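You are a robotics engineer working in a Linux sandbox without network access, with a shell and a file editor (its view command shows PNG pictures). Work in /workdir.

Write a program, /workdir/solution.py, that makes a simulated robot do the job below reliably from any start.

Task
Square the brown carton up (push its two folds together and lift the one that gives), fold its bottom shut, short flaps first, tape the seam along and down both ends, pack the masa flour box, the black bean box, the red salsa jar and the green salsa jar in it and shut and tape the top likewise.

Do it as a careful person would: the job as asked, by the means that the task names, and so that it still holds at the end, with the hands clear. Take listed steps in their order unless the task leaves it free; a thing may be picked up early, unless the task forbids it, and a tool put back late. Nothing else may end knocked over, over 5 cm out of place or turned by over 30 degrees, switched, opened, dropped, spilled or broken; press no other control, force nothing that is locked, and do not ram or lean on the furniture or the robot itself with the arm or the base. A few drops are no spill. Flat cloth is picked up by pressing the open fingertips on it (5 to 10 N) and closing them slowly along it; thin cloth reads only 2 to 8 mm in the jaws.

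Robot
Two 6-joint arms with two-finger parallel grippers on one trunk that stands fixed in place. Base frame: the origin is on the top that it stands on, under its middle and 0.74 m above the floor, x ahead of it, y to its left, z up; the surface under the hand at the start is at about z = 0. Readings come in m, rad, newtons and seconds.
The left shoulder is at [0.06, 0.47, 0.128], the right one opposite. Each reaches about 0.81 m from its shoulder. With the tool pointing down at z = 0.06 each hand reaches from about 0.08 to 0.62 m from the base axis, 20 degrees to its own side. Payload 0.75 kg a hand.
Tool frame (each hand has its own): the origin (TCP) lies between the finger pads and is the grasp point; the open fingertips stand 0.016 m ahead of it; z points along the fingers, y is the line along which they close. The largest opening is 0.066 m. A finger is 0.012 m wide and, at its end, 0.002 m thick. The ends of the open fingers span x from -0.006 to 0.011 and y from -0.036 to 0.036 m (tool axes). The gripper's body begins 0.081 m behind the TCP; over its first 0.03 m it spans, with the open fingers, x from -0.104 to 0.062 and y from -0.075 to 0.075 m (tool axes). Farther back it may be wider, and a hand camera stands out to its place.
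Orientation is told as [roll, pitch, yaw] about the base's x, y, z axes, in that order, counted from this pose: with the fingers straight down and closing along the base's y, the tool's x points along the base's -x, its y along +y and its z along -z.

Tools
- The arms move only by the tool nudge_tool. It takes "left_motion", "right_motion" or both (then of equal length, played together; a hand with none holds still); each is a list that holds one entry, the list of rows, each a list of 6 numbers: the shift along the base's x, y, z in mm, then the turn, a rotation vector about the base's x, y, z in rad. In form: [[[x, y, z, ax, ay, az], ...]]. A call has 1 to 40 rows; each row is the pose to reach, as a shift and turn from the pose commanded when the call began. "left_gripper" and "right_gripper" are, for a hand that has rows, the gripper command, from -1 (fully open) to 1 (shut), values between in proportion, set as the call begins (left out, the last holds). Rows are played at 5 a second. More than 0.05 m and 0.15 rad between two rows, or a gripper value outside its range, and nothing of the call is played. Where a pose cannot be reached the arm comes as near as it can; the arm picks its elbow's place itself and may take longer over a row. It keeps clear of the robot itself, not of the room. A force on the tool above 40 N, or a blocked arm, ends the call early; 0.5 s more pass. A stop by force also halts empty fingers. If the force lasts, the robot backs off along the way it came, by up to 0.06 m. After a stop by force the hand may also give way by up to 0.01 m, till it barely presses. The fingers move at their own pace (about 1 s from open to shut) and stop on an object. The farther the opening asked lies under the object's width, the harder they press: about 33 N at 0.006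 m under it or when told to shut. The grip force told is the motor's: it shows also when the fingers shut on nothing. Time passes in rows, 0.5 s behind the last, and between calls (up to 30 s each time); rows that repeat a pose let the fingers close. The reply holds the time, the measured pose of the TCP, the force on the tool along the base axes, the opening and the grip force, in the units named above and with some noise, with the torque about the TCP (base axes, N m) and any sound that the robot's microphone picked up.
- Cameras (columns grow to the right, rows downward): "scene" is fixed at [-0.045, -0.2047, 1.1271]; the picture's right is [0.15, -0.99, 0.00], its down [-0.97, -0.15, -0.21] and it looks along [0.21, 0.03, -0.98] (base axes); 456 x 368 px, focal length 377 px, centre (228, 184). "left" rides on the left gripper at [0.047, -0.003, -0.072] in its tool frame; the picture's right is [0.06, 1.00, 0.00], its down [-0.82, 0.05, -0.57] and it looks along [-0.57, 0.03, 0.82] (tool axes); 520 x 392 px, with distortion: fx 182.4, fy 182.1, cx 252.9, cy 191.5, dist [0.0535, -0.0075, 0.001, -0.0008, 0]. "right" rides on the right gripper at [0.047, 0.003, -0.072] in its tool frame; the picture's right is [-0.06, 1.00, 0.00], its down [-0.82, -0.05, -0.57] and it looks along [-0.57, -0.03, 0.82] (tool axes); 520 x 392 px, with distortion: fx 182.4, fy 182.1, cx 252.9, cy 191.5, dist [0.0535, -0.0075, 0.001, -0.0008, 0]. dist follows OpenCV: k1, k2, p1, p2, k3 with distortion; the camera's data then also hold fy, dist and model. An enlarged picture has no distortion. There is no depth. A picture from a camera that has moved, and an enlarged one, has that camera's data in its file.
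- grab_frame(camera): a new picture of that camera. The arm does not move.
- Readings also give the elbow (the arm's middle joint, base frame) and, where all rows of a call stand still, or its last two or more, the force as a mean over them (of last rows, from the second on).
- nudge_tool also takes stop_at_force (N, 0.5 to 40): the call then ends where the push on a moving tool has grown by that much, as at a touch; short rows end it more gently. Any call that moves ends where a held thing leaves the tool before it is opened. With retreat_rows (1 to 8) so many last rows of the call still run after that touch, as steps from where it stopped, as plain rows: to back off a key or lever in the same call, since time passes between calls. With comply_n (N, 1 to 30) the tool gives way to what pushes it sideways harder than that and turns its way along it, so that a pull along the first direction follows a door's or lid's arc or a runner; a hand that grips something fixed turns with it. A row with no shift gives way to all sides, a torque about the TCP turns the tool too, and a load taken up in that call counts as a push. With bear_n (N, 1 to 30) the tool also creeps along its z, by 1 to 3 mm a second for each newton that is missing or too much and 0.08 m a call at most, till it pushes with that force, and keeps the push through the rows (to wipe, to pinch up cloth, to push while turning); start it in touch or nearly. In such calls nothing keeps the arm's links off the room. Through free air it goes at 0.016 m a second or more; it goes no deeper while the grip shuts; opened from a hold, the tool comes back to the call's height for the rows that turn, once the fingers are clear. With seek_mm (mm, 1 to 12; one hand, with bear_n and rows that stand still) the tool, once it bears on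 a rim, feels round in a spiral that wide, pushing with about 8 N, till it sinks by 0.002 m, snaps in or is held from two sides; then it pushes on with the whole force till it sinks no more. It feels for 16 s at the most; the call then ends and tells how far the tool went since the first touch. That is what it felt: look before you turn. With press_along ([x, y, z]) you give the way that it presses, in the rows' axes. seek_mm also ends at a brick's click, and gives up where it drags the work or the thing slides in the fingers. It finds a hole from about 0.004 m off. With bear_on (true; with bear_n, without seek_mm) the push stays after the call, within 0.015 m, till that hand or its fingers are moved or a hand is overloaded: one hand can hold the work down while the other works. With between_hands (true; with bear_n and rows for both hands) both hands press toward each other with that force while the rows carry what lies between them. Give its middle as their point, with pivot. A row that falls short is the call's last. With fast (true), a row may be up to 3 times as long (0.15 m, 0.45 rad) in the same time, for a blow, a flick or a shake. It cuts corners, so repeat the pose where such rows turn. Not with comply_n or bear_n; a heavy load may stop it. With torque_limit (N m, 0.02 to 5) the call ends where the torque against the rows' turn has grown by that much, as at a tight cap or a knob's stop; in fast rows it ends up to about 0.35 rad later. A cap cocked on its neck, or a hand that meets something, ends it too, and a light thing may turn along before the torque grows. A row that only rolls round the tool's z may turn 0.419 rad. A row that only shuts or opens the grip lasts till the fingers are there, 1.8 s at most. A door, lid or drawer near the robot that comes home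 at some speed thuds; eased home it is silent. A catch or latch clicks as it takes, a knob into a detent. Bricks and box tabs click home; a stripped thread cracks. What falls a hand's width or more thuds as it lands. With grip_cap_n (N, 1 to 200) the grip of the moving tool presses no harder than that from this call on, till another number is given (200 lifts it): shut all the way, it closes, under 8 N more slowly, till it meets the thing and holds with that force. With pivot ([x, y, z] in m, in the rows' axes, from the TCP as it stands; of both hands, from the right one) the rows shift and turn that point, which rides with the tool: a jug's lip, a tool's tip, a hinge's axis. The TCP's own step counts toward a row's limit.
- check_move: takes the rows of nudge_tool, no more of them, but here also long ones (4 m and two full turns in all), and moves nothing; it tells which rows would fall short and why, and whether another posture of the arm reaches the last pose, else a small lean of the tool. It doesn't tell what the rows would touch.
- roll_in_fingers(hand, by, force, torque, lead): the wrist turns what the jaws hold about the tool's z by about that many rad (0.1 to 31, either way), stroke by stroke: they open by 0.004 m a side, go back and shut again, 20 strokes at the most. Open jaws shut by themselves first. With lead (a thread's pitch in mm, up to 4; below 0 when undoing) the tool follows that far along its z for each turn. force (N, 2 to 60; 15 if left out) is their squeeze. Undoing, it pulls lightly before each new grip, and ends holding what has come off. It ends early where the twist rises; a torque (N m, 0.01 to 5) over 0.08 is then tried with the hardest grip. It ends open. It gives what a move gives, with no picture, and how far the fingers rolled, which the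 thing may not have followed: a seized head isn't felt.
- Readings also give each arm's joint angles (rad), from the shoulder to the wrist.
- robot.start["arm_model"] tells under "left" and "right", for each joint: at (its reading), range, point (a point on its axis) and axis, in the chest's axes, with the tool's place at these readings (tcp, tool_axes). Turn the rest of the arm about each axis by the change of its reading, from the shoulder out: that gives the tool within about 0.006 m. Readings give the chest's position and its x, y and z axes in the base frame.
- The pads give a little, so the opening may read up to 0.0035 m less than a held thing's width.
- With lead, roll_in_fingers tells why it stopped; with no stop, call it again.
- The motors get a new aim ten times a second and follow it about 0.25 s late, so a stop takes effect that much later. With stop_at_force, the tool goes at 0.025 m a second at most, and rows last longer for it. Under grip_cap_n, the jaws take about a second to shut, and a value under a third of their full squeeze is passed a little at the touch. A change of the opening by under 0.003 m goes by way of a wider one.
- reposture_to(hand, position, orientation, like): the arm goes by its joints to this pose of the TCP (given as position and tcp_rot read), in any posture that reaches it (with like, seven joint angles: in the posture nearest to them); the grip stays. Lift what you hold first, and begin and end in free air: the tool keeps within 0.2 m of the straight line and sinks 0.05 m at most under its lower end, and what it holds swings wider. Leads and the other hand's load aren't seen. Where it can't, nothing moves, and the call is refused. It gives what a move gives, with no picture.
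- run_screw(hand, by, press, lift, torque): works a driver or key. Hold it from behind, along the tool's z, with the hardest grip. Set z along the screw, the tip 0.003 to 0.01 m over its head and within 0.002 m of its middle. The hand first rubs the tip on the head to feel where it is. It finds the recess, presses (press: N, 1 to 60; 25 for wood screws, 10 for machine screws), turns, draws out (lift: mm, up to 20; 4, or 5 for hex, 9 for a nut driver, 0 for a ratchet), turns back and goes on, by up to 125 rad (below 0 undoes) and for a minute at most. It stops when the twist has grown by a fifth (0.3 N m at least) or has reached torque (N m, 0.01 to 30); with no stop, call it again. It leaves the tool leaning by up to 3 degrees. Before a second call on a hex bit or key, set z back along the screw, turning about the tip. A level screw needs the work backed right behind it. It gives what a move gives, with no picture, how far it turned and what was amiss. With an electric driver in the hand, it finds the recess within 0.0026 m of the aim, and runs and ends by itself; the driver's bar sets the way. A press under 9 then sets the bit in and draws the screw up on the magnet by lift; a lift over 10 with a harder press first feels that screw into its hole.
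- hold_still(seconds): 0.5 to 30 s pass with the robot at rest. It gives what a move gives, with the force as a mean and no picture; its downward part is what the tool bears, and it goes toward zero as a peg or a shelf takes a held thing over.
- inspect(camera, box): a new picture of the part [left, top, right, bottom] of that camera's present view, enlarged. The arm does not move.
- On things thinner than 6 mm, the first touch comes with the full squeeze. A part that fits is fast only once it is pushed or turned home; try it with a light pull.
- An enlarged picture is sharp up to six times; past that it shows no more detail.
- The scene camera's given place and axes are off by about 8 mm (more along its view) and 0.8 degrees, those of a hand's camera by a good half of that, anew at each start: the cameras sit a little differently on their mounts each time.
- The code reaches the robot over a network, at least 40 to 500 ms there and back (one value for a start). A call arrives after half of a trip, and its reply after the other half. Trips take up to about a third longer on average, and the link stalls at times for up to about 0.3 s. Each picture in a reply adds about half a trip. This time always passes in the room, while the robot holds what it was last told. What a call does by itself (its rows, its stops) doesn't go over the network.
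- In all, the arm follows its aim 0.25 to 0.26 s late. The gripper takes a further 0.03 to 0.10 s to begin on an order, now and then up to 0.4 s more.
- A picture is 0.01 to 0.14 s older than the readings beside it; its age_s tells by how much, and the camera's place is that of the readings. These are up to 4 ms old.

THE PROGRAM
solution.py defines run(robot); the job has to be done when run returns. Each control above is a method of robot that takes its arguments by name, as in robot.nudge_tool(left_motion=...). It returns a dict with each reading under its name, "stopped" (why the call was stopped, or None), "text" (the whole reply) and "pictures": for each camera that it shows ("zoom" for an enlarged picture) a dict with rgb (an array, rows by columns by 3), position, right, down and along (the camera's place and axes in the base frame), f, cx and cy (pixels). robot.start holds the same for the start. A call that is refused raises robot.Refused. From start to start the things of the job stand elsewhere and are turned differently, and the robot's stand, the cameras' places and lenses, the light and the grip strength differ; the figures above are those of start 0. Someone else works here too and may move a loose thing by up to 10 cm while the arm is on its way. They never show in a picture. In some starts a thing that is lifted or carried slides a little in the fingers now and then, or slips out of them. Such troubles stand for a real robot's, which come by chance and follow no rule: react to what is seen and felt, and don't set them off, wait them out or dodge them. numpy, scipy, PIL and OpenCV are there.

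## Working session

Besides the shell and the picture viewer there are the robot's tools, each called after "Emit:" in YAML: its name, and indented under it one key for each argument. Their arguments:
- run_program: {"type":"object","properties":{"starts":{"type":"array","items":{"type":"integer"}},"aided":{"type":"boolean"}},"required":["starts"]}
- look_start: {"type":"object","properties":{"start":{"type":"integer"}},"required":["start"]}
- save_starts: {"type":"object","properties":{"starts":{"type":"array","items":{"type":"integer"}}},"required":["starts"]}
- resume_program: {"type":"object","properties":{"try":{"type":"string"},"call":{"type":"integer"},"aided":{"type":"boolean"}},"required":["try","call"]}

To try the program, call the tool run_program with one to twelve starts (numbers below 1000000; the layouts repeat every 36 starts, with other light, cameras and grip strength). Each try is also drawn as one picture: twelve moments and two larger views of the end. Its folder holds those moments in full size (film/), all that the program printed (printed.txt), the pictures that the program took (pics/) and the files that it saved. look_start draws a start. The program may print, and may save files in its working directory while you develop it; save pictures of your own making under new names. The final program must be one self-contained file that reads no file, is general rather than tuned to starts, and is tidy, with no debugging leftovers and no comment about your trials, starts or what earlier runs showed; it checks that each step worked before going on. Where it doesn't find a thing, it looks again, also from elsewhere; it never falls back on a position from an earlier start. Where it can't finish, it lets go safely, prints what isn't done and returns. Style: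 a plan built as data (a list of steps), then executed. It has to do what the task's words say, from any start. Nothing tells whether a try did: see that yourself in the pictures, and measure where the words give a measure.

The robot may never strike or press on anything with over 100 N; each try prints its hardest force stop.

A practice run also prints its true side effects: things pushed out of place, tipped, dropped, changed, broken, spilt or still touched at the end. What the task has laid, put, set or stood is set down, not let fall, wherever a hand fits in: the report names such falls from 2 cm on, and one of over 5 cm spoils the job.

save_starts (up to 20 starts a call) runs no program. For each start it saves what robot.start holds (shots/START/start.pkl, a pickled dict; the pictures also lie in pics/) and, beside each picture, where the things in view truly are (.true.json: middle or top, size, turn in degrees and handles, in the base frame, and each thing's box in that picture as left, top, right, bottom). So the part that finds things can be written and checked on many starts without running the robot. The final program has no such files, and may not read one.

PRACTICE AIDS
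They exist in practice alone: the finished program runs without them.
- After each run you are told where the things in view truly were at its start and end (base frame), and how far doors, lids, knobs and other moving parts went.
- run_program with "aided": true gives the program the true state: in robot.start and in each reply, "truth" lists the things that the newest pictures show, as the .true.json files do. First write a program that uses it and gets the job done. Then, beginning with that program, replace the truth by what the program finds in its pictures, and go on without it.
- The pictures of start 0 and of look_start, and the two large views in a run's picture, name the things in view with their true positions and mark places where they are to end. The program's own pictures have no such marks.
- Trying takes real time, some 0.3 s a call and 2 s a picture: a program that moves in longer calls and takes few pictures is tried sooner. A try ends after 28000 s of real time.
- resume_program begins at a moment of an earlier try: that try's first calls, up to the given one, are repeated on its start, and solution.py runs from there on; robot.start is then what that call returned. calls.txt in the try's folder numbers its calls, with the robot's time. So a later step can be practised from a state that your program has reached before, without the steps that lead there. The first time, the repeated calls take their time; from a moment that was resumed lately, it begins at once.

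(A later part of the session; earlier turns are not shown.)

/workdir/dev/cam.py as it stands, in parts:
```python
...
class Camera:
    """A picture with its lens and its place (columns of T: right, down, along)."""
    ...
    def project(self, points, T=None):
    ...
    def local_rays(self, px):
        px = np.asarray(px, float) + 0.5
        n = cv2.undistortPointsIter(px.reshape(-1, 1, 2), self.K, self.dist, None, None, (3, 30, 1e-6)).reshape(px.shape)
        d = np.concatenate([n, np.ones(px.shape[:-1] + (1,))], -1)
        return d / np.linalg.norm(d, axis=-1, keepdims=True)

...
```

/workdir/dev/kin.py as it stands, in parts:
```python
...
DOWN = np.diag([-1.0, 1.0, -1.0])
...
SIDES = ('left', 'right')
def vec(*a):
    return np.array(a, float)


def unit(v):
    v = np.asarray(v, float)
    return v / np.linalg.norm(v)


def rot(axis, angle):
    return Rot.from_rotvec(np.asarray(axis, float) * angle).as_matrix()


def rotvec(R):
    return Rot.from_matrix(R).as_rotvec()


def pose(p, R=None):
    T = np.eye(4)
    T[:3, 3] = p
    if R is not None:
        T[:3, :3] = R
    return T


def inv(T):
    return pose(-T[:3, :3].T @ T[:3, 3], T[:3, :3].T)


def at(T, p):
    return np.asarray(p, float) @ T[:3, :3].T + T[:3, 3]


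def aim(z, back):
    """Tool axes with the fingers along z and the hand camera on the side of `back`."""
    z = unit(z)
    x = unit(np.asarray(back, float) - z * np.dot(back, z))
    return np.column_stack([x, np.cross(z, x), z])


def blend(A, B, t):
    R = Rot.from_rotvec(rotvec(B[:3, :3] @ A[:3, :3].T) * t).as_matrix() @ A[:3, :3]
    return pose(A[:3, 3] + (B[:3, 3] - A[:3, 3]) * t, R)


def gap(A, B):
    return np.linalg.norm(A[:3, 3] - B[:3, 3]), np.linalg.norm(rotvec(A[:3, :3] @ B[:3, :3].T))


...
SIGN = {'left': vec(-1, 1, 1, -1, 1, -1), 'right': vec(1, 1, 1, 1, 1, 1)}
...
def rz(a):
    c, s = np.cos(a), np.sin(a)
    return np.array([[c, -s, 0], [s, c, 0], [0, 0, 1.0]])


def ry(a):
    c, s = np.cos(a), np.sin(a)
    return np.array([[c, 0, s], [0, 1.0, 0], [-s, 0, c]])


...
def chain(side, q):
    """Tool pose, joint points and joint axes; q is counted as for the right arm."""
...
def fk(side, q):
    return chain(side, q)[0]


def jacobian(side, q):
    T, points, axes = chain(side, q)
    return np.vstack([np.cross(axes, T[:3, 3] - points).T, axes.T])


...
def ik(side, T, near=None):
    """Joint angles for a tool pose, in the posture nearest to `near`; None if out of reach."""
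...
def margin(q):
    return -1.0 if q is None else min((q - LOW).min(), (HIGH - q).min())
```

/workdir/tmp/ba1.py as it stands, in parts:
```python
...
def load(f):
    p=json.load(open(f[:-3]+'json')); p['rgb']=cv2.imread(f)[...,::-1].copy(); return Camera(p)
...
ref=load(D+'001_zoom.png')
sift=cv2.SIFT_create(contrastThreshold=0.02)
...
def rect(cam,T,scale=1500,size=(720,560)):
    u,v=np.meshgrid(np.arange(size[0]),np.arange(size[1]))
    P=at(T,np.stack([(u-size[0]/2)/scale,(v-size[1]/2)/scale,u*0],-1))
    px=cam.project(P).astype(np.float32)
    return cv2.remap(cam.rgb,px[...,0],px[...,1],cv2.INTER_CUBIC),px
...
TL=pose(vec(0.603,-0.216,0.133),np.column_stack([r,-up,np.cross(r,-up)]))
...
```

View /workdir/tmp/m.png

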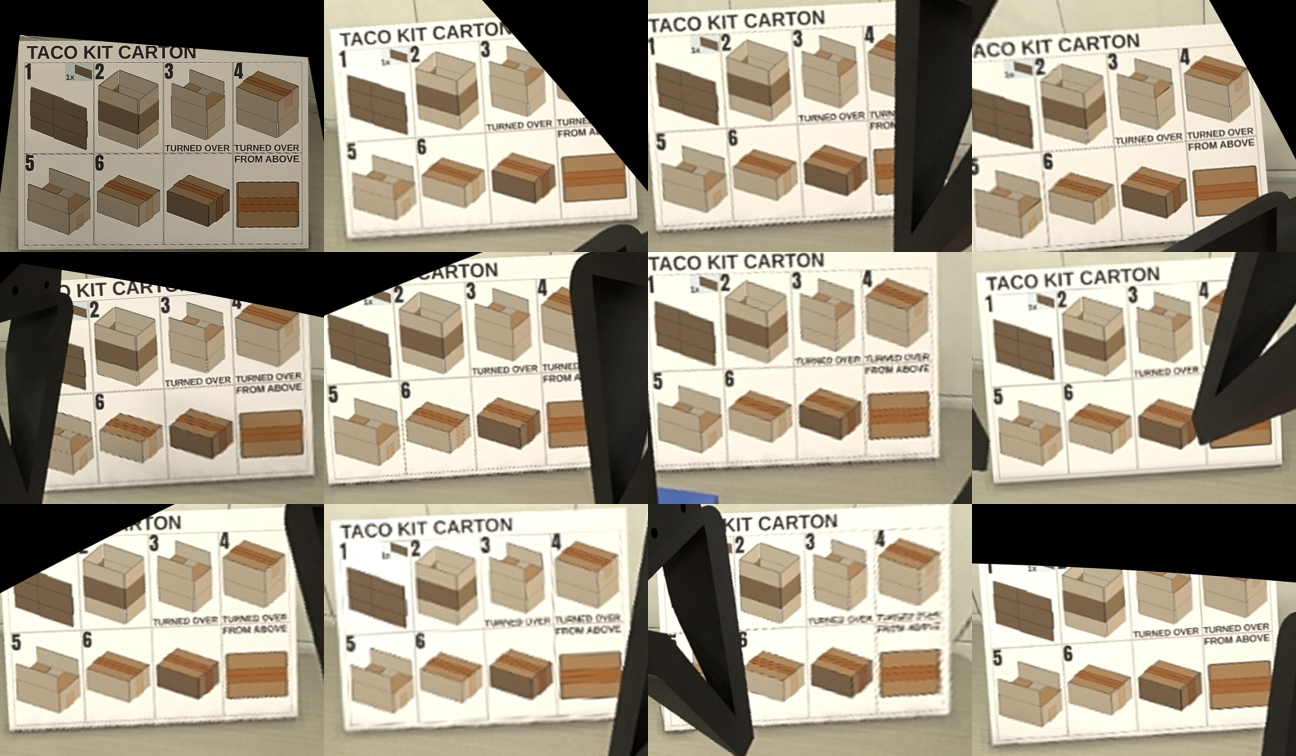

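```bash
cd /workdir; cat >> tmp/ba1.py <<'E'
def gray(im): 
    g=cv2.cvtColor(im,cv2.COLOR_RGB2GRAY).astype(np.float32); g=cv2.GaussianBlur(g,(0,0),1.5)
    return g
R0,px0=rect(ref,TL)
k0,d0=sift.detectAndCompute(cv2.normalize(cv2.cvtColor(R0,cv2.COLOR_RGB2GRAY),None,0,255,cv2.NORM_MINMAX),None)
G0=gray(R0)
feat=cv2.goodFeaturesToTrack(G0[60:540,60:660],150,0.03,20)[:,0].astype(int)+60
obs=[]
for i,c in enumerate(cams):
    Ri,px=rect(c,TL)
    k,d=sift.detectAndCompute(cv2.cvtColor(Ri,cv2.COLOR_RGB2GRAY),None)
    m=[a for a,b in cv2.BFMatcher().knnMatch(d0,d,k=2) if a.distance<0.8*b.distance]
    H,inl=cv2.findHomography(np.float32([k0[a.queryIdx].pt for a in m]),np.float32([k[a.trainIdx].pt for a in m]),cv2.RANSAC,3)
    if inl.sum()<20: print(i,'few'); continue
    pw=cv2.warpPerspective(px,H,(720,560),flags=cv2.INTER_LINEAR|cv2.WARP_INVERSE_MAP)
    G=gray(cv2.remap(c.rgb,pw[...,0],pw[...,1],cv2.INTER_CUBIC))
    for j,(u,v) in enumerate(feat):
        s=cv2.matchTemplate(G[v-24:v+25,u-24:u+25],G0[v-18:v+19,u-18:u+19],cv2.TM_CCOEFF_NORMED)
        b,a=np.unravel_index(s.argmax(),s.shape)
        if s.max()<0.88 or min(a,b)<1 or max(a,b)>11 or G[v-24:v+25,u-24:u+25].min()<25: continue
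        da=(s[b,a-1]-s[b,a+1])/2/(s[b,a-1]-2*s[b,a]+s[b,a+1]); db=(s[b-1,a]-s[b+1,a])/2/(s[b-1,a]-2*s[b,a]+s[b+1,a])
        p=[cv2.getRectSubPix(pw[...,n].copy(),(1,1),(u+a-6+da,v+b-6+db))[0,0] for n in (0,1)]
        obs.append((i,j,*p))
obs=np.array(obs); print(np.bincount(obs[:,0].astype(int)))
import copy
refpx=px0[feat[:,1],feat[:,0]]
for c in cams+[ref]: c.rgb=None
pickle.dump(dict(obs=obs,refpx=refpx,TL=TL,cams=[c.__dict__ for c in cams],ref=ref.__dict__),open('/workdir/tmp/obs.pkl','wb'))
E
timeout 200 python3 tmp/ba1.py 27
cat > tmp/ba2.py <<'E'
import pickle,sys,glob,json,time
exec(open('/workdir/dev/kin.py').read()); exec(open('/workdir/dev/cam.py').read())
from scipy.optimize import least_squares
np.set_printoptions(precision=2,suppress=True,linewidth=170)
D=pickle.load(open('/workdir/tmp/obs.pkl','rb'))
def mk(d): c=Camera.__new__(Camera); c.__dict__.update(d); return c
cams=[mk(d) for d in D['cams']]; ref=mk(D['ref']); obs=D['obs']; TL=D['TL']
st=pickle.load(open('/workdir/shots/0/start.pkl','rb'))
T0=pose(st['right_position'],Rot.from_euler('xyz',st['right_tcp_rot']).as_matrix()@DOWN)
MOUNT=inv(T0)@Camera(st['pictures']['right']).told; print(MOUNT*100)
ids=[i for i in range(len(cams)) if (obs[:,0]==i).sum()>25]
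Q={i:ik('right',cams[i].told@inv(MOUNT)) for i in ids}
def tw(x): return pose(x[:3],Rot.from_rotvec(x[3:]).as_matrix())
def points(xs,xl):
    S=ref.told@tw(xs); L=TL@tw(vec(0,0,xl[0],xl[1],xl[2],0))
    d=ref.local_rays(D['refpx'])@S[:3,:3].T
    return S[:3,3]+d*((L[:3,3]-S[:3,3])@L[:3,2]/(d@L[:3,2]))[:,None]
def resid(P,Ts):
    return np.concatenate([(cams[i].project(P[obs[obs[:,0]==i,1].astype(int)],Ts[i])-obs[obs[:,0]==i,2:]).ravel() for i in ids])
def gravity(q):
    T,p,a=chain('right',q); w=p[3]; 
    ms=[(0.8,(p[0]+p[2])/2,2),(0.7,(p[2]+w)/2,4),(0.9,w+T[:3,2]*0.08,6)]
    return np.array([sum(a[j]@np.cross(c-p[j],-Z*9.81*m) for m,c,n in ms if j<n) for j in range(6)])
def fit(name,n,model,prior):
    f=lambda x:np.r_[resid(points(x[:6],x[6:9]),{i:model(x[9:],i) for i in ids}),x[:3]/0.008*.3,x[3:6]/0.01*.3,x[9:]/prior*.3]
    s=least_squares(f,np.zeros(9+n),loss='soft_l1',f_scale=0.5,max_nfev=30)
    r=s.fun[:2*sum((obs[:,0]==i).sum() for i in ids)]
    print(name,'rms',np.sqrt(np.mean(r**2)),'med',np.median(abs(r)),'scene',s.x[:3]*1000,np.degrees(s.x[3:6]))
    return s.x
x=fit('offsets',12,lambda x,i:fk('right',Q[i]+x[:6])@MOUNT@tw(x[6:12]),np.r_[[0.04]*6,[0.004]*3,[0.008]*3])
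print(np.degrees(x[9:15]),x[15:18]*1000,np.degrees(x[18:21]))
G={i:gravity(Q[i]) for i in ids}
m2=lambda x,i:fk('right',Q[i]+x[:6]+x[12:18]*G[i])@MOUNT@tw(x[6:12])
x=fit('offsets+flex',18,m2,np.r_[[0.04]*6,[0.004]*3,[0.008]*3,[0.03]*6])
print(np.degrees(x[9:15]),x[15:18]*1000,np.degrees(x[18:21]),np.degrees(x[21:27]))
P=points(x[:6],x[6:9])
for i in ids:
    o=obs[obs[:,0]==i]
    s=least_squares(lambda e:(cams[i].project(P[o[:,1].astype(int)],fk('right',Q[i]+e)@MOUNT@tw(x[15:21]))-o[:,2:]).ravel(),np.zeros(6),loss='soft_l1',f_scale=.3)
    T=fk('right',Q[i]+s.x); A=fk('right',Q[i]); B=fk('right',Q[i]+x[9:15]+x[21:27]*G[i])
    print(i,len(o),'%.2f'%np.std(s.fun),'q',Q[i],'dq',np.degrees(s.x),'tcp',(T-A)[:3,3]*1000,'res',(T-B)[:3,3]*1000)
E
timeout 280 python3 tmp/ba2.py
```

```text
[ 94  99 110  86  90  97  90  78  96  56  78 100  85  75  89  85  97  59  93  67  76  42  62  39  95 106]
[[ -5.99 -81.7  -57.35   4.83]
 [ 99.82  -4.9   -3.45   0.13]
 [  0.01 -57.45  81.85  -7.07]
 [  0.     0.     0.   100.  ]]
offsets rms 0.1728606879557832 med 0.07671139781793102 scene [-7.1   1.47  3.53] [ 0.35  0.41 -0.17]
[-1.09 -0.16  0.14  3.42  0.24  1.17] [-3.05  2.58 -2.11] [-0.05 -0.13  0.01]
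offsets+flex rms 0.16515188966410443 med 0.06715735077065688 scene [-6.39  0.59  3.16] [ 0.29  0.4  -0.19]
[-1.1  -0.21  0.16  3.43  0.26  1.14] [-3.41  3.25 -2.67] [ 0.01 -0.12  0.01] [-0.    0.01  0.   -0.   -0.12  0.  ]
0 94 0.08 q [ 0.49 -0.7   2.14  0.69  1.4   0.56] dq [-1.46 -0.18  0.18  3.59  0.51  0.76] tcp [-2.25  3.69  7.18] res [ 0.27 -0.71  0.02]
1 99 0.18 q [ 1.15 -0.56  2.22 -0.36  1.38  0.68] dq [-1.07 -0.23  0.22  3.39  0.25  1.18] tcp [-7.84 -0.28 -4.21] res [-0.08 -0.16 -0.06]
2 110 0.10 q [-0.15 -0.4   2.51  1.03  1.25 -0.71] dq [-1.34 -0.05  0.04  3.27  0.59  1.03] tcp [6.81 0.16 8.83] res [ 0.08 -0.82  0.12]
3 86 0.11 q [0.7  0.13 1.18 0.18 1.91 0.94] dq [-1.22  0.07 -0.21  3.54  0.55  1.11] tcp [-2.93  1.92  3.01] res [ 0.72 -0.04  0.53]
4 90 0.12 q [ 1.17 -0.41  2.23 -0.39  1.39  0.74] dq [-1.16 -0.34  0.25  3.46  0.29  0.95] tcp [-8.13 -1.73 -3.94] res [-0.16 -0.61  0.15]
5 97 0.16 q [ 1.56 -0.46  2.15 -0.34  1.34  1.64] dq [-1.08 -0.22  0.15  3.47  0.36  1.07] tcp [-6.68 -3.52 -3.59] res [-0.22 -0.3   0.23]
6 90 0.12 q [ 1.02 -0.46  1.84 -0.32  1.42  0.64] dq [-1.24 -0.1  -0.02  3.54  0.39  0.94] tcp [-5.86  1.23 -3.35] res [ 0.29 -0.12  0.47]
7 78 0.11 q [ 1.4  -0.28  1.85 -0.23  1.94  0.95] dq [-1.23 -0.16 -0.01  3.46  0.49  0.94] tcp [-7.15 -1.4  -1.05] res [ 0.29 -0.17  0.91]
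8 96 0.09 q [ 1.18 -0.86  1.97 -0.2   1.85  0.67] dq [-0.88 -0.38  0.42  3.3   0.06  1.33] tcp [-9.04  2.17 -3.22] res [-0.03 -0.07 -0.82]
9 56 0.08 q [ 1.29  0.3   1.25 -0.4   1.85  1.7 ] dq [-1.08 -0.08  0.07  3.46  0.38  1.15] tcp [-4.16 -1.75 -3.58] res [-0.19  0.17  0.07]
10 78 0.13 q [ 0.67 -0.31  1.71  0.13  1.87  0.41] dq [-1.29 -0.26  0.31  3.44  0.19  0.85] tcp [-5.1   3.66  1.42] res [ 0.27 -0.71 -0.36]
11 100 0.13 q [ 0.28 -0.6   1.88  0.33  1.97  0.07] dq [-1.44  0.04 -0.09  3.46  0.54  0.81] tcp [-2.75  6.08  4.24] res [ 0.85 -0.68  0.74]
12 85 0.14 q [ 1.97 -0.63  2.59 -0.7   1.48  1.59] dq [-1.02 -0.38  0.17  3.47  0.46  1.  ] tcp [-4.14 -9.67 -6.38] res [-0.05 -0.51  0.45]
13 75 0.16 q [ 0.29 -0.25  1.69  0.6   1.83  0.5 ] dq [-1.31  0.02 -0.07  3.51  0.57  0.96] tcp [-1.04  3.35  7.3 ] res [ 0.72 -0.71  0.53]
14 89 0.16 q [ 0.91 -0.16  1.94 -0.2   1.03  1.2 ] dq [-1.2  -0.14  0.05  3.53  0.37  0.96] tcp [-3.57 -0.42 -1.6 ] res [ 0.34 -0.2   0.4 ]
15 85 0.12 q [ 1.39 -0.36  1.78 -0.1   1.82  1.37] dq [-1.11 -0.16  0.11  3.44  0.33  1.11] tcp [-7.48 -0.55 -0.64] res [-0.01  0.02  0.21]
16 97 0.08 q [ 0.72 -0.48  1.8   0.14  1.65  0.72] dq [-1.43 -0.14  0.07  3.57  0.4   0.77] tcp [-5.35  3.67  1.98] res [ 0.57 -0.67  0.4 ]
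17 59 0.16 q [ 1.35 -0.05  1.96 -0.39  1.35  1.83] dq [-1.08 -0.06  0.02  3.47  0.38  1.16] tcp [-5.96 -2.77 -3.48] res [-0.1   0.47  0.17]
18 93 0.09 q [ 1.25  0.18  1.34 -0.26  1.74  1.11] dq [-1.11 -0.1  -0.06  3.52  0.49  1.1 ] tcp [-4.88 -0.88 -1.55] res [-0.23  0.15  0.8 ]
19 67 0.30 q [ 1.06  0.73  0.76 -0.28  1.93  1.29] dq [-1.13  0.11 -0.36  3.53  0.63  1.13] tcp [-2.37 -0.62 -1.64] res [0.04 0.46 0.56]
20 76 0.18 q [ 1.18 -0.39  1.77  0.2   1.5   1.39] dq [-1.65 -0.23 -0.15  3.84  0.89  0.61] tcp [-5.45 -0.44  4.34] res [ 0.74 -1.61  1.98]
21 42 0.16 q [ 1.36  0.45  1.09 -0.25  1.7   2.16] dq [-1.   -0.04 -0.06  3.42  0.43  1.29] tcp [-3.88 -1.18 -1.75] res [-0.72  0.53  0.49]
22 62 0.10 q [ 0.24 -0.39  1.96  0.45  1.55  0.47] dq [-1.22 -0.08 -0.    3.49  0.49  1.07] tcp [-1.14  5.47  6.02] res [ 0.2  -0.27  0.62]
23 39 0.20 q [ 1.21  0.18  1.53 -0.16  1.63  1.76] dq [-1.13 -0.27  0.31  3.42  0.21  1.04] tcp [-5.26 -1.07 -0.98] res [ 0.05 -0.5   0.13]
24 95 0.18 q [ 0.66 -0.54  2.3  -0.16  1.12  0.48] dq [-1.27 -0.18  0.05  3.56  0.39  0.85] tcp [-5.36  3.   -1.28] res [ 0.17 -0.32  0.51]
25 106 0.09 q [ 0.07 -0.43  2.04  0.78  1.36  0.1 ] dq [-1.21 -0.13  0.13  3.47  0.37  1.02] tcp [1.24 2.86 8.28] res [ 0.14 -0.32  0.04]
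```

```bash
cd /workdir; cat > tmp/sag.py <<'E'
import pickle,sys
exec(open('/workdir/dev/kin.py').read())
from scipy.optimize import least_squares
np.set_printoptions(precision=3,suppress=True,linewidth=170)
data,_=pickle.load(open('/workdir/runs/005_start0/cal.pkl','rb'))
def grav(side,q,m):
    T,p,a=chain(side,q); w=p[3]
    # first moments: upper, fore, hand z, hand x
    up=unit(p[2]-p[0]); fo=unit(w-p[2])
    M=[m[0]*up,m[1]*fo,m[2]*T[:3,2]+m[3]*T[:3,0]]
    tot=[sum(M),sum(M),M[1]+M[2],M[2],M[2],M[2]]
    return np.array([a[j]@np.cross(tot[j],-Z) for j in range(6)])
def f(x,show=False):
    out=[]
    for k,s in enumerate(SIDES):
        for d in data:
            r=d['r']; q=np.delete(r[s+'_joint angles'],2)*SIGN[s]
            C=d['cmd'][s].copy(); C[:3,3]+=x[3*k:3*k+3]; C[:3,:3]=C[:3,:3]@Rot.from_rotvec(x[16+3*k:19+3*k]).as_matrix()
            qc=ik(s,C,q); tau=jacobian(s,q).T@np.r_[r[s+'_mean force'],r[s+'_wrist_torque']]
            e=(q-qc)-(grav(s,q,x[6:10])+tau)*x[10:16]
            out.append(e)
            if show: print(s,(q-qc)*1000,grav(s,q,x[6:10]),tau,e*1000)
    return np.ravel(out)
s=least_squares(f,np.r_[np.zeros(6),6,4,1,0,[0.01]*6,np.zeros(6)],x_scale='jac')
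f(s.x,True); print(s.x[:6]*1000,s.x[6:10],1/s.x[10:16],s.x[16:],np.std(s.fun.reshape(-1,6),0)*1000)
E
timeout 100 python3 tmp/sag.py | tail -12
```

```text
right [ 4.238  0.372 26.019 -0.807 -0.722 -1.903] [ 0.     5.631  5.305 -0.22   0.849  0.006] [0.644 0.58  2.28  0.097 1.225 0.013] [ 1.682 -4.242  0.032 -0.023 -0.703 -2.879]
right [-4.273  8.732  8.222  9.298  6.003 -9.706] [0.    6.541 5.584 0.524 0.99  0.007] [-0.111 -0.226 -2.206 -0.357 -1.009 -0.022] [-3.833  4.041 -3.354  8.23   6.003 -8.934]
right [ 1.123  4.095 11.925  4.153  2.919  7.216] [0.    6.24  4.684 1.052 0.191 0.016] [ 0.135  0.05  -1.165 -0.402 -0.822  0.006] [ 0.588 -0.578 -0.134 -0.006  2.913  6.05 ]
right [  1.666   2.666  23.781 -10.505  -1.293   0.636] [ 0.     4.379  4.367 -1.113 -0.136 -0.021] [ 0.988  0.207  1.984 -0.412  1.106  0.132] [-2.257 -0.74   2.023 -0.758 -1.284 -5.016]
right [-1.999 -2.529 31.449 -5.019 -6.078  5.533] [ 0.     2.763  4.323 -0.65  -0.116 -0.013] [ 0.61   0.522  2.733 -0.261  1.656  0.013] [-4.423 -4.969  7.272  0.803 -6.064  5.497]
right [ 3.338 12.476 12.456 -5.406 -0.122 -9.646] [ 0.     4.714  4.832 -0.811  0.332 -0.017] [-0.345  0.036 -1.79   0.208 -1.299 -0.078] [ 4.708  8.947  2.033 -1.556 -0.131 -4.771]
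right [-4.594  1.267 10.791 -5.366  1.231  9.008] [ 0.     4.793  5.146 -0.551  0.679 -0.012] [-0.34  -1.178 -1.306  0.268 -0.351  0.134] [-3.245 -1.419 -2.366 -3.555  1.234  2.74 ]
right [-1.36  11.533  9.796 -5.849 -3.999  0.917] [ 0.     5.167  4.878 -0.087  0.528  0.   ] [-0.341 -0.241 -2.334 -0.157 -1.466 -0.094] [-0.005  7.873  1.079 -4.291 -4.008  5.725]
right [ 5.369 -0.563 10.972 -1.903 -0.116 -0.694] [ 0.     4.798  4.795 -0.     0.559 -0.008] [ 0.13  -0.963 -0.946  0.023 -0.103 -0.065] [ 4.854 -3.412 -2.217 -2.049 -0.112  2.991]
right [-5.484  2.659 25.572  0.25   2.724  2.713] [0.    4.453 4.968 0.597 0.538 0.016] [-0.933  0.579  2.732  0.24   1.544  0.005] [-1.781 -1.079 -0.811 -5.103  2.744  1.627]
right [ 3.392  9.084 14.312 -7.721 -3.708  5.748] [ 0.     5.332  4.789 -0.552  0.323  0.002] [-0.069 -0.062 -1.821  0.324 -1.181  0.071] [ 3.667  5.169  4.143 -6.262 -3.716  2.019]
[-3.436 -1.082  0.408 -2.864  1.263 -2.208] [-4.196  4.444  1.681  0.032] [    251.811    1346.087     291.851     156.508 -105610.939      19.568] [-0.002 -0.001  0.008  0.001  0.003 -0.003] [3.883 3.86  2.622 3.753 3.88  5.228]
```

```bash
cd /workdir/dev; cat > rig.py <<'E'


class Trouble(Exception):
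    """A step did not work."""


OPEN = 0.066
FRICTION = vec(0.003, 0.004, 0.007, 0.004, 0.002, 0.004)


def sag(q):
    """How far the soft joints hang beyond their command."""
    return vec(0, 0.002 + 0.004 * np.sin(q[1] + 0.5), 0.0185 * np.sin(q[1] + q[2]), 0, 0, 0)


def path_of(start, targets, speed=0.15, spin=0.6):
    """Poses at five a second on straight lines through the targets."""
    out = []
    for end in targets:
        d, a = gap(start, end)
        n = max(1, int(np.ceil(5 * max(d / speed, a / spin))))
        out += [blend(start, end, (i + 1) / n) for i in range(n)]
        start = end
    return out


class Arm:
    """What is known of one arm. Joint angles and poses are the true ones, after calibration."""

    def __init__(self, side, reading):
        self.side = side
        self.offset = np.zeros(6)
        self.lens = np.eye(4)
        self.trim = np.zeros(6)
        self.lean = np.zeros(6)
        self.take(reading)
        self.resync()

    def take(self, reading):
        self.raw = np.delete(reading[self.side + '_joint angles'], 2) * SIGN[self.side]
        turn = Rot.from_euler('xyz', reading[self.side + '_tcp_rot']).as_matrix() @ DOWN
        self.told = pose(reading[self.side + '_position'], turn)
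        self.gap = reading[self.side + '_finger_gap']
        self.squeeze = reading[self.side + '_grasp_force']
        self.force = np.array(reading[self.side + '_wrist_force'])

    def resync(self):
        self.cmd = fk(self.side, self.raw - sag(self.raw))
        self.goal = self.q
        self.trim[:] = self.lean[:] = 0

    @property
    def q(self):
        return self.raw + self.offset

    @property
    def T(self):
        return fk(self.side, self.q) @ inv(fk(self.side, self.raw)) @ self.told

    @property
    def aimed(self):
        return fk(self.side, self.goal)

    def solve(self, poses, near=None):
        """Joint angles along a path of poses."""
        out, q = [], self.goal if near is None else near
        for T in poses:
            q = ik(self.side, T, q)
            if margin(None if q is None else q - self.offset) < 0.01:
                raise Trouble('the %s arm cannot reach %s' % (self.side, np.round(T[:3, 3], 3)))
            out.append(q)
        return out

    def swing(self, q, start=None, pace=1.0):
        """Joint angles along a straight line in joint space."""
        start = self.goal if start is None else start
        P = [fk(self.side, start + (q - start) * t) for t in np.linspace(0, 1, 11)]
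        d, a = np.max([gap(A, B) for A, B in zip(P, P[1:])], 0) * 10
        n = int(max(d / 0.042, a / 0.135, np.abs(q - start).max() / 0.17) / pace) + 1
        return [start + (q - start) * (i + 1) / n for i in range(n)]

    def commands(self, joints):
        """Poses to command so that the joints, soft and sticky, pass through these angles."""
        out, last = [], fk(self.side, self.goal - self.offset - sag(self.goal) + self.lean + self.trim)
        for q in joints:
            self.lean = np.clip(self.lean + (q - self.goal), -FRICTION, FRICTION)
            self.goal = q
            T = fk(self.side, q - self.offset - sag(q) + self.lean + self.trim)
            out.append(T)
        return out


class Rig:
    """The robot's controls, in true poses."""

    def __init__(self, robot):
        self.robot = robot
        self.arms = {s: Arm(s, robot.start) for s in SIDES}
        self.left, self.right = self.arms['left'], self.arms['right']
        scene = robot.start['pictures']['scene']
        self.frame = scene['rgb'].shape[1::-1]
        self.scene = Camera(scene)
        self.lenses = {s: Camera(robot.start['pictures'][s]) for s in SIDES}
        self.mounts = {s: inv(self.arms[s].told) @ self.lenses[s].told for s in SIDES}
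        self.heard = ''

    def call(self, name, **args):
        reply = getattr(self.robot, name)(**args)
        if 'left_position' in reply:
            for arm in self.arms.values():
                arm.take(reply)
        return reply

    def play(self, joints, gaps=None, **options):
        """Runs the arms together through lists of joint angles; False if they were stopped."""
        n = max(len(j) for j in joints.values())
        cmds = {a: a.commands(list(j) + [j[-1]] * (n - len(j))) for a, j in joints.items()}
        rows, last = {a: [] for a in cmds}, {a: a.cmd for a in cmds}
        for i in range(n):
            steps = [gap(last[a], c[i]) for a, c in cmds.items()]
            k = int(max(max(d / 0.049, t / 0.147) for d, t in steps)) + 1
            for a, c in cmds.items():
                rows[a] += [blend(last[a], c[i], (j + 1) / k) for j in range(k)]
                last[a] = c[i]
        for i in range(0, len(rows[a]), 40):
            args = dict(options)
            for a, poses in rows.items():
                args[a.side + '_motion'] = [[
                    np.r_[(T[:3, 3] - a.cmd[:3, 3]) * 1000, rotvec(T[:3, :3] @ a.cmd[:3, :3].T)].round(5).tolist()
                    for T in poses[i:i + 40]]]
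                a.cmd = poses[i:i + 40][-1]
                if gaps and a in gaps:
                    args[a.side + '_gripper'] = float(1 - 2 * np.clip(gaps[a] / OPEN, 0, 1))
            reply = self.call('nudge_tool', **args)
            self.heard = reply['text']
            if reply['stopped'] or 'out of reach' in reply['text']:
                for a in rows:
                    a.resync()
                return False
        return True

    def move(self, arm, *targets, speed=0.15, spin=0.6, gap=None, **options):
        joints = arm.solve(path_of(arm.aimed, targets, speed, spin))
        return self.play({arm: joints}, None if gap is None else {arm: gap}, **options)

    def move_both(self, left, right, speed=0.15, spin=0.6, gaps=None):
        """Both hands through their targets, arriving at each pair together."""
        paths, last = {self.left: [], self.right: []}, (self.left.aimed, self.right.aimed)
        for pair in zip(left, right):
            n = max(len(path_of(A, [B], speed, spin)) for A, B in zip(last, pair))
            for path, A, B in zip(paths.values(), last, pair):
                path += [blend(A, B, (i + 1) / n) for i in range(n)]
            last = pair
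        return self.play({a: a.solve(p) for a, p in paths.items()}, gaps)

    def swing(self, goals, gaps=None, pace=1.0):
        """Moves arms by their joints; a goal is a pose, joint angles or a list of those."""
        joints = {}
        for arm, targets in goals.items():
            joints[arm], last = [], arm.goal
            for g in targets if isinstance(targets, list) else [targets]:
                q = g if g.ndim == 1 else arm.solve([g], last)[0]
                joints[arm] += arm.swing(q, last, pace)
                last = q
        return self.play(joints, gaps)

    def settle(self, *arms, within=0.0012, tries=2):
        """Takes out what the joints have fallen short by, in free air."""
        for _ in range(tries):
            off = [a for a in arms if gap(a.T, a.aimed)[0] > within]
            if not off:
                return
            for a in off:
                error = a.goal - a.q
                lean = np.where(abs(error) > 0.0015, np.sign(error) * FRICTION, a.lean)
                a.trim = np.clip(a.trim + error, -0.04, 0.04)
                a.lean = lean
            self.play({a: [a.goal] for a in off})

    def grip(self, arm, gap, rows=4, **options):
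        return self.play({arm: [arm.goal] * rows}, {arm: gap}, **options)

    def place_of(self, name):
        if name == 'scene':
            return self.scene.T
        return self.arms[name].T @ self.mounts[name] @ self.arms[name].lens

    def look(self, name, around=None):
        """A picture from a camera; enlarged to the given points, if there are any."""
        if around is None:
            picture = self.call('grab_frame', camera=name)['pictures'][name]
        else:
            lens = self.scene if name == 'scene' else self.lenses[name]
            size = vec(*lens.rgb.shape[1::-1])
            px = np.clip(lens.project(around, self.place_of(name)), 0, size)
            half = size / 2 * np.clip((np.ptp(px, axis=0) / size).max(), 1 / 6, 1)
            middle = np.clip((px.min(0) + px.max(0)) / 2, half, size - half)
            box = np.r_[middle - half, middle + half].round().astype(int).tolist()
            picture = self.call('inspect', camera=name, box=box)['pictures']['zoom']
        camera = Camera(picture)
        told = self.scene.told if name == 'scene' else self.arms[name].told @ self.mounts[name]
        camera.T = self.place_of(name) @ pose(np.zeros(3), told[:3, :3].T @ camera.told[:3, :3])
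        return camera
E
cat > dbg.py <<'E'


import pickle, os, time, signal, traceback
np.set_printoptions(precision=4, suppress=True, linewidth=170)


def watchdog(wall=900, cpu=200):
    def bark(*a):
        raise SystemExit('watchdog')
    signal.signal(signal.SIGALRM, bark); signal.alarm(wall)
    signal.signal(signal.SIGPROF, bark); signal.setitimer(signal.ITIMER_PROF, cpu)
watchdog()

TRUTH, COUNT, LOG = {}, [0], []
_call = Rig.call
def _logged(self, name, **args):
    COUNT[0] += 1
    r = _call(self, name, **args)
    for t in r.get('truth') or []:
        TRUTH[t['name'].replace('brown carton ', '')] = dict(t, n=COUNT[0])
    if name == 'nudge_tool':
        odd = [l for l in r['text'].split('\n') if not l.startswith(('left_', 'right_', 'chest', 'clock')) and 'joints allow' not in l]
        if odd or r['stopped']:
            print('   !!', COUNT[0], odd)
        LOG.append({a.side: (a.goal.copy(), a.q, a.lean.copy(), a.trim.copy(), a.force) for a in self.arms.values() if a.side + '_motion' in args})
    return r
Rig.call = _logged

def flatten(o):
    if isinstance(o, Arm): return ('@arm', o.side)
    if isinstance(o, Rig): return ('@rig',)
    if type(o).__module__ == Rig.__module__ and hasattr(o, '__dict__') and not callable(o):
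        return ('@obj', type(o).__name__, {k: flatten(v) for k, v in o.__dict__.items()})
    if isinstance(o, dict): return {k: flatten(v) for k, v in o.items()}
    if isinstance(o, list): return [flatten(v) for v in o]
    return o

def inflate(o, rig):
    if isinstance(o, tuple) and o and isinstance(o[0], str):
        if o[0] == '@arm': return rig.arms[o[1]]
        if o[0] == '@rig': return rig
        if o[0] == '@obj':
            x = globals()[o[1]].__new__(globals()[o[1]]); x.__dict__.update(inflate(o[2], rig)); return x
    if isinstance(o, dict): return {k: inflate(v, rig) for k, v in o.items()}
    if isinstance(o, list): return [inflate(v, rig) for v in o]
    return o

def save(rig, name=None, extra=None):
    d = dict(arms={s: a.__dict__ for s, a in rig.arms.items()}, n=COUNT[0], truth=TRUTH, extra=flatten(extra),
             rig=flatten({k: v for k, v in rig.__dict__.items() if k not in ('robot', 'arms', 'left', 'right')}))
    pickle.dump(d, open('ck%d.pkl' % COUNT[0], 'wb'))
    pickle.dump(LOG, open('log.pkl', 'wb'))
    print('## saved', name or '', 'call', COUNT[0])

def begin(robot, run=None, n=None):
    for t in robot.start.get('truth') or []:
        TRUTH[t['name'].replace('brown carton ', '')] = t
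    if run is None:
        return Rig(robot), None
    import glob
    d = pickle.load(open(glob.glob('/workdir/runs/%03d_*/ck%d.pkl' % (run, n))[0], 'rb'))
    rig = Rig.__new__(Rig); rig.robot = robot; rig.arms = {}
    for s in SIDES:
        rig.arms[s] = Arm.__new__(Arm); rig.arms[s].__dict__.update(d['arms'][s])
    rig.left, rig.right = rig.arms['left'], rig.arms['right']
    rig.__dict__.update(inflate(d['rig'], rig)); COUNT[0] = d['n']
    TRUTH.update({**d['truth'], **TRUTH})
    return rig, inflate(d['extra'], rig)

def show(a, tag=''):
    M, C = a.T, a.aimed
    print(f'[{COUNT[0]}] {tag} {a.side} p', M[:3, 3], 'err', np.round((M[:3, 3] - C[:3, 3]) * 1000, 1), np.round(np.degrees(rotvec(M[:3, :3] @ C[:3, :3].T)), 1), 'F', a.force, 'gap', a.gap, a.squeeze)

def cube(c, r):
    return np.asarray(c) + np.array([[i, j, k] for i in (-1, 1) for j in (-1, 1) for k in (-1, 1)]) * r

def peek(rig, c, r=0.15, cam='scene', tag=''):
    p = rig.look(cam, cube(c, r))
    n = COUNT[0]
    print(f'[{n}] {tag}', ' '.join('%s=%d' % (k.replace(' flap', '').replace(' bottom', 'B').replace(' top', 'T').replace(' wall', 'W'), t['now']) for k, t in sorted(TRUTH.items()) if 'now' in t and t.get('n') == n),
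          [(k, t.get('centre') or t.get('top'), t.get('yaw'), t.get('tilt')) for k, t in TRUTH.items() if k in ('brown carton', 'inside') and t.get('n') == n])
    return p
E
cat > calib.py <<'E'


def twist(x):
    return pose(x[:3], Rot.from_rotvec(x[3:6]).as_matrix())


def corners(middle, half):
    return np.asarray(middle) + np.array([[i, j, k] for i in (-1, 1) for j in (-1, 1) for k in (-1, 1)]) * half


def grey(rgb):
    return cv2.cvtColor(rgb, cv2.COLOR_RGB2GRAY)


def sheet_map(camera, sheet, size, scale):
    """For each cell of a grid on the plane `sheet`, the pixel that shows it."""
    u, v = np.meshgrid(np.arange(size[0]), np.arange(size[1]))
    grid = np.stack([(u - size[0] / 2) / scale, (v - size[1] / 2) / scale, u * 0], -1)
    return camera.project(at(sheet, grid)).astype(np.float32)


def flatten_on(camera, px):
    return grey(cv2.remap(camera.rgb, px[..., 0], px[..., 1], cv2.INTER_CUBIC))


def match_sheets(a, b):
    """The homography between two flattened views, with the matches that bear it out."""
    sift = cv2.SIFT_create(contrastThreshold=0.02)
    (ka, da), (kb, db) = (sift.detectAndCompute(cv2.normalize(g, None, 0, 255, cv2.NORM_MINMAX), None) for g in (a, b))
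    if min(len(ka), len(kb)) < 10:
        return None
    pairs = [m for m, n in cv2.BFMatcher().knnMatch(da, db, k=2) if m.distance < 0.82 * n.distance]
    if len(pairs) < 10:
        return None
    pa, pb = np.float32([ka[m.queryIdx].pt for m in pairs]), np.float32([kb[m.trainIdx].pt for m in pairs])
    H, good = cv2.findHomography(pa, pb, cv2.RANSAC, 3)
    if H is None or good.sum() < 10 or not 0.3 < np.linalg.det(H[:2, :2]) < 3:
        return None
    return H, pa[good[:, 0] > 0], pb[good[:, 0] > 0]


def sample(field, points):
    points = np.asarray(points, np.float32)
    return np.stack([map_coordinates(field[..., k], points.T[::-1], order=1) for k in range(field.shape[-1])], -1)


def triangulate(cameras, pixels):
    A, b = 0, 0
    for camera, px in zip(cameras, pixels):
        d = camera.rays(px)
        across = np.eye(3) - d[..., :, None] * d[..., None, :]
        A, b = A + across, b + across @ camera.T[:3, 3]
    return np.linalg.solve(A, b[..., None])[..., 0]


def sheet_pose(middle, normal):
    right = unit(np.cross(Z, normal))
    return pose(middle, np.column_stack([right, np.cross(-normal, right), -normal]))


def locate_sheet(scene, views, guess):
    """The leaflet's plane, from what the scene camera and the hand views see of it."""
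    maps = [sheet_map(c, guess, (900, 640), 1000) for c in [scene] + views]
    flats = [flatten_on(c, m) for c, m in zip([scene] + views, maps)]
    middles, normals = [], []
    for view, px, flat in zip(views, maps[1:], flats[1:]):
        found = match_sheets(flats[0], flat)
        if found and len(found[1]) >= 15:
            P = triangulate((scene, view), (sample(maps[0], found[1]), sample(px, found[2])))
            normal = np.linalg.svd(P - P.mean(0), full_matrices=False)[2][2]
            normals.append(normal * np.sign(normal[2]))
            middles.append(P)
    if not middles:
        return None
    return sheet_pose(np.percentile(np.vstack(middles), [3, 97], axis=0).mean(0), unit(np.median(normals, 0)))


def track_sheet(scene, views, sheet):
    """Marks of the leaflet: their scene pixels and, for each view, which of them it shows and where."""
    size = (640, 480)
    maps = [sheet_map(c, sheet, size, 1300) for c in [scene] + views]
    flats = [flatten_on(c, m) for c, m in zip([scene] + views, maps)]
    model = cv2.GaussianBlur(flats[0].astype(np.float32), (0, 0), 1.5)
    marks = cv2.goodFeaturesToTrack(model[50:-50, 50:-50], 160, 0.03, 17)[:, 0].astype(int) + 50
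    seen = []
    for view, px, flat in zip(views, maps[1:], flats[1:]):
        found, ids, places = match_sheets(flats[0], flat), [], []
        if found:
            px = cv2.warpPerspective(px, found[0], size, flags=cv2.INTER_LINEAR | cv2.WARP_INVERSE_MAP)
            image = cv2.GaussianBlur(flatten_on(view, px).astype(np.float32), (0, 0), 1.5)
            for j, (u, v) in enumerate(marks):
                patch = image[v - 22:v + 23, u - 22:u + 23]
                s = cv2.matchTemplate(patch, model[v - 16:v + 17, u - 16:u + 17], cv2.TM_CCOEFF_NORMED)
                b, a = np.unravel_index(s.argmax(), s.shape)
                if s.max() > 0.85 and 0 < min(a, b) and max(a, b) < 12 and patch.min() > 5:
                    da = (s[b, a - 1] - s[b, a + 1]) / 2 / (s[b, a - 1] - 2 * s[b, a] + s[b, a + 1] - 1e-9)
                    db = (s[b - 1, a] - s[b + 1, a]) / 2 / (s[b - 1, a] - 2 * s[b, a] + s[b + 1, a] - 1e-9)
                    ids.append(j)
                    places.append((u + a - 6 + da, v + b - 6 + db))
        seen.append((ids, sample(px, places)) if len(ids) >= 12 else None)
    return maps[0][marks[:, 1], marks[:, 0]], seen


def adjust(rig, scene, shots, sheet):
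    """Fits the joints' zero errors and the cameras' mounts to the views of the leaflet."""
    marks, seen = track_sheet(scene, [view for _, _, view in shots], sheet)
    rays = scene.local_rays(marks)
    used = [(arm, fk(arm.side, raw), raw, view) + s for (arm, raw, view), s in zip(shots, seen) if s]
    spread = np.r_[[0.008] * 3, [0.01] * 3, 1, 1, 1, np.tile(np.r_[[0.03] * 6, [0.003] * 3, [0.005] * 3], 2)]
    first = {'left': 9, 'right': 21}

    def places(x):
        S, L = scene.T @ twist(x[:6]), sheet @ twist(vec(0, 0, x[6], x[7], x[8], 0))
        d = rays @ S[:3, :3].T
        return S[:3, 3] + d * ((L[:3, 3] - S[:3, 3]) @ L[:3, 2] / (d @ L[:3, 2]))[:, None]

    def misfit(x):
        P, out = places(x), []
        for arm, told, raw, view, ids, px in used:
            k, mount = first[arm.side], rig.mounts[arm.side]
            T = fk(arm.side, raw + x[k:k + 6]) @ mount @ twist(x[k + 6:k + 12]) @ inv(told @ mount) @ view.told
            out.append(((view.project(P[ids], T) - px) * 182 / view.K[0, 0] * 4 / np.sqrt(len(ids))).ravel())
        return np.concatenate(out + [x / spread * 0.08])

    if min(sum(u[0] is arm for u in used) for arm in rig.arms.values()) < 4:
        return None
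    fit = least_squares(misfit, np.zeros(33), loss='soft_l1', f_scale=0.2, x_scale=spread.clip(0, 0.03), max_nfev=25)
    return fit.x, np.median(abs(fit.fun)), places(fit.x)[np.unique(np.concatenate([u[4] for u in used]))], len(used)


# Where the hand stands, how it is rolled about its line of sight, and how far that line lies off the camera's axis.
VIEWS = {
    'right': [((0.24, -0.30, 0.30), 0.0, -0.35), ((0.24, -0.42, 0.17), 0.5, 0.40), ((0.30, -0.20, 0.24), -0.4, 0.40),
              ((0.30, -0.05, 0.16), 0.5, 0.35), ((0.20, -0.10, 0.17), -0.5, -0.30), ((0.19, -0.22, 0.14), 0.1, 0.30),
              ((0.20, -0.38, 0.26), -0.3, -0.25)],
    'left': [((0.30, 0.18, 0.24), 0.0, -0.30), ((0.28, 0.02, 0.17), 0.4, -0.30), ((0.24, -0.08, 0.18), -0.5, 0.30),
             ((0.20, -0.02, 0.26), 0.5, 0.35), ((0.17, 0.12, 0.15), -0.4, -0.25), ((0.33, 0.08, 0.14), 0.0, 0.35),
             ((0.26, 0.24, 0.15), 0.5, 0.30)]}
REST = {'left': vec(-0.55, -0.55, 1.95, 0, 1.55, 0), 'right': vec(0.35, -0.75, 2.1, 0, 1.6, 0)}


def view_pose(point, target, roll, off):
    sight = unit(target - vec(*point) - 0.06 * Z)
    return pose(point, aim(sight, rot(sight, roll) @ -Z) @ ry(0.607 - off))


def calibrate(rig):
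    """Learns the true hand and camera poses by looking at the leaflet from many postures."""
    sheet = sheet_pose(vec(0.54, -0.28, 0.13), unit(vec(-2, 0, 1)))
    shots, scene = [], None
    rig.swing({rig.left: REST['left'], rig.right: REST['right']})
    for arm in (rig.right, rig.left):
        for i, (point, roll, off) in enumerate(VIEWS[arm.side]):
            if i == 0 and scene is None:
                scene = rig.look('scene', at(sheet, corners(np.zeros(3), vec(0.32, 0.22, 0.04))))
            q = ik(arm.side, view_pose(point, sheet[:3, 3], roll, off))
            if margin(q) < 0.08:
                continue
            rig.swing({arm: [q, q]})
            around = at(sheet, corners(np.zeros(3), vec(0.26, 0.18, 0))) if arm is rig.left else None
            shots.append((arm, arm.raw, rig.look(arm.side, around)))
            if arm is rig.right and i in (2, 6):
                found = locate_sheet(scene, [s[2] for s in shots], sheet)
                sheet = sheet if found is None else found
        rig.swing({arm: REST[arm.side]})
    scene = rig.look('scene', at(sheet, corners(np.zeros(3), vec(0.23, 0.17, 0))))
    result = adjust(rig, scene, shots, sheet)
    if result is None or result[1] > 0.2:
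        raise Trouble('the leaflet could not be matched for the calibration')
    x, _, rig.leaflet, _ = result
    rig.scene.T = scene.T @ twist(x[:6]) @ inv(scene.T) @ rig.scene.T
    for arm, k in ((rig.left, 9), (rig.right, 21)):
        arm.offset, arm.lens = x[k:k + 6], twist(x[k + 6:k + 12])
        arm.goal = arm.goal + arm.offset
    return result
E
sed -i '1s/.*/import cv2\nfrom scipy.ndimage import map_coordinates\nfrom scipy.optimize import least_squares\n/' cam.py
cat > ../mk.sh <<'E'
#!/bin/bash
cd /workdir/dev; cat kin.py cam.py rig.py calib.py $(cat parts.txt) dbg.py "$@" > ../solution.py; python3 -m py_compile ../solution.py
E
: > parts.txt
cat > e1.py <<'E'
def run(robot):
    watchdog(400)
    rig, _ = begin(robot)
    x, med, P, n = calibrate(rig)
    print('med', med, n, 'scene', x[:3] * 1000, np.degrees(x[3:6]), 'leaflet', P.mean(0))
    for a, k in ((rig.left, 9), (rig.right, 21)):
        print(a.side, np.degrees(a.offset), x[k + 6:k + 9] * 1000, np.degrees(x[k + 9:k + 12]))
    save(rig)
    ims = []
    rig.swing({rig.left: pose(vec(0.22, 0.25, 0.2), aim(vec(0.1, -0.3, -1), Y)), rig.right: pose(vec(0.22, -0.25, 0.2), aim(vec(0.1, 0.3, -1), -Y))})
    show(rig.left); show(rig.right); rig.settle(rig.left, rig.right); show(rig.left); show(rig.right)
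    for c in (rig.look('scene', cube(vec(0.25, 0, 0.04), vec(0.2, 0.22, 0))), rig.look('left', cube(vec(0.25, 0, 0.04), vec(0.15, 0.1, 0))), rig.look('right', cube(vec(0.25, 0, 0.04), vec(0.15, 0.1, 0)))):
        im = c.rgb.copy()
        for n, t in TRUTH.items():
            if 'box' in n or 'jar' in n:
                m, s = np.array(t['centre']), np.array(t['size']) / 2
                a = np.linspace(0, 6.283, 20)
                for z in (-1, 1):
                    w = m + np.c_[np.cos(a) * s[0], np.sin(a) * s[0], a * 0 + z * s[2]] if 'jar' in n else m + (np.array([[1,1,z],[1,-1,z],[-1,-1,z],[-1,1,z],[1,1,z]]) * s) @ rz(np.radians(t['yaw'])).T
                    cv2.polylines(im, [np.int32(c.project(w) * 16)], False, (255, 0, 255), 1, cv2.LINE_AA, 4)
        ims.append(cv2.resize(im, (520, 392)))
    cv2.imwrite('ov.png', np.hstack(ims)[..., ::-1])
E
../mk.sh e1.py; cd ..; timeout 60 python3 -c "
exec(open('solution.py').read())
for s in SIDES:
    print(fk(s,REST[s])[:3,3])
    for L in ([0.54,-0.28,0.13],[0.48,-0.19,0.13],[0.6,-0.37,0.13]):
      print([None if (q:=ik(s,view_pose(p,vec(*L),r,o))) is None else round(margin(q),2) for p,r,o in VIEWS[s]])
    for p,r,o in VIEWS[s]: T=view_pose(p,vec(0.54,-0.28,0.13),r,o); print(ik(s,T),T[:3,2])
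"
```

```text
[0.2541 0.351  0.2698]
[np.float64(0.98), np.float64(0.91), np.float64(0.88), np.float64(1.03), np.float64(0.81), np.float64(0.83), np.float64(0.29)]
[np.float64(0.89), np.float64(0.86), np.float64(0.82), np.float64(0.92), np.float64(0.83), np.float64(0.87), np.float64(0.31)]
[np.float64(1.05), np.float64(0.94), np.float64(0.91), np.float64(1.08), np.float64(0.8), np.float64(0.82), np.float64(0.28)]
[-0.8337 -0.1623  1.7525 -0.0921  1.2161  0.2736] [ 0.1574 -0.3016 -0.9403]
[-1.2995  0.3089  1.4464  0.5225  1.1584 -0.419 ] [ 0.507  -0.1167 -0.854 ]
[-1.4393  0.3395  1.588   1.1038  0.6383 -1.988 ] [ 0.6139 -0.5834 -0.5318]
[-1.5725  0.1886  1.4903  0.9071  1.1084 -0.7716] [ 0.7043 -0.3852 -0.5963]
[-1.2398 -0.2919  2.2955 -0.1074  0.472  -0.5122] [ 0.1551 -0.6012 -0.7839]
[-0.9171  0.0425  2.272   0.353  -0.3367 -0.2828] [ 0.4594 -0.7875 -0.4109]
[-0.7587 -0.5848  2.8116  0.5404 -0.2892  0.0835] [ 0.5585 -0.7317 -0.3908]
[ 0.2196 -0.4117  0.2577]
[np.float64(0.37), np.float64(0.24), np.float64(0.67), np.float64(0.36), np.float64(0.24), np.float64(0.63), np.float64(0.5)]
[np.float64(0.31), np.float64(0.34), np.float64(0.91), np.float64(0.5), np.float64(0.32), np.float64(0.64), np.float64(0.56)]
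[np.float64(0.42), np.float64(0.2), np.float64(0.5), np.float64(0.28), np.float64(0.18), np.float64(0.56), np.float64(0.45)]
[ 0.7372 -0.3222  1.6636  0.0252  1.8308  0.6767] [-0.0391 -0.0026 -0.9992]
[-0.9868 -1.1233  2.8633  1.1081  1.4619 -1.1638] [ 0.76    0.4634 -0.4556]
[ 1.2459 -0.0251  1.7598 -0.7859  1.5328  1.2923] [ 0.6451 -0.2994 -0.703 ]
[ 1.3877  0.7029  1.0858 -0.9772  1.8426  2.5351] [ 0.7162 -0.5176 -0.4681]
[ 1.3624  0.4685  1.2162 -0.3333  1.9631  1.571 ] [ 0.1966 -0.5314 -0.824 ]
[ 1.7293 -0.0369  2.3118 -1.008   1.454   2.4285] [ 0.8696 -0.1185 -0.4794]
[ 0.9683 -0.7085  2.097  -0.3308  1.7012  0.4582] [ 0.2893 -0.1478 -0.9458]
```

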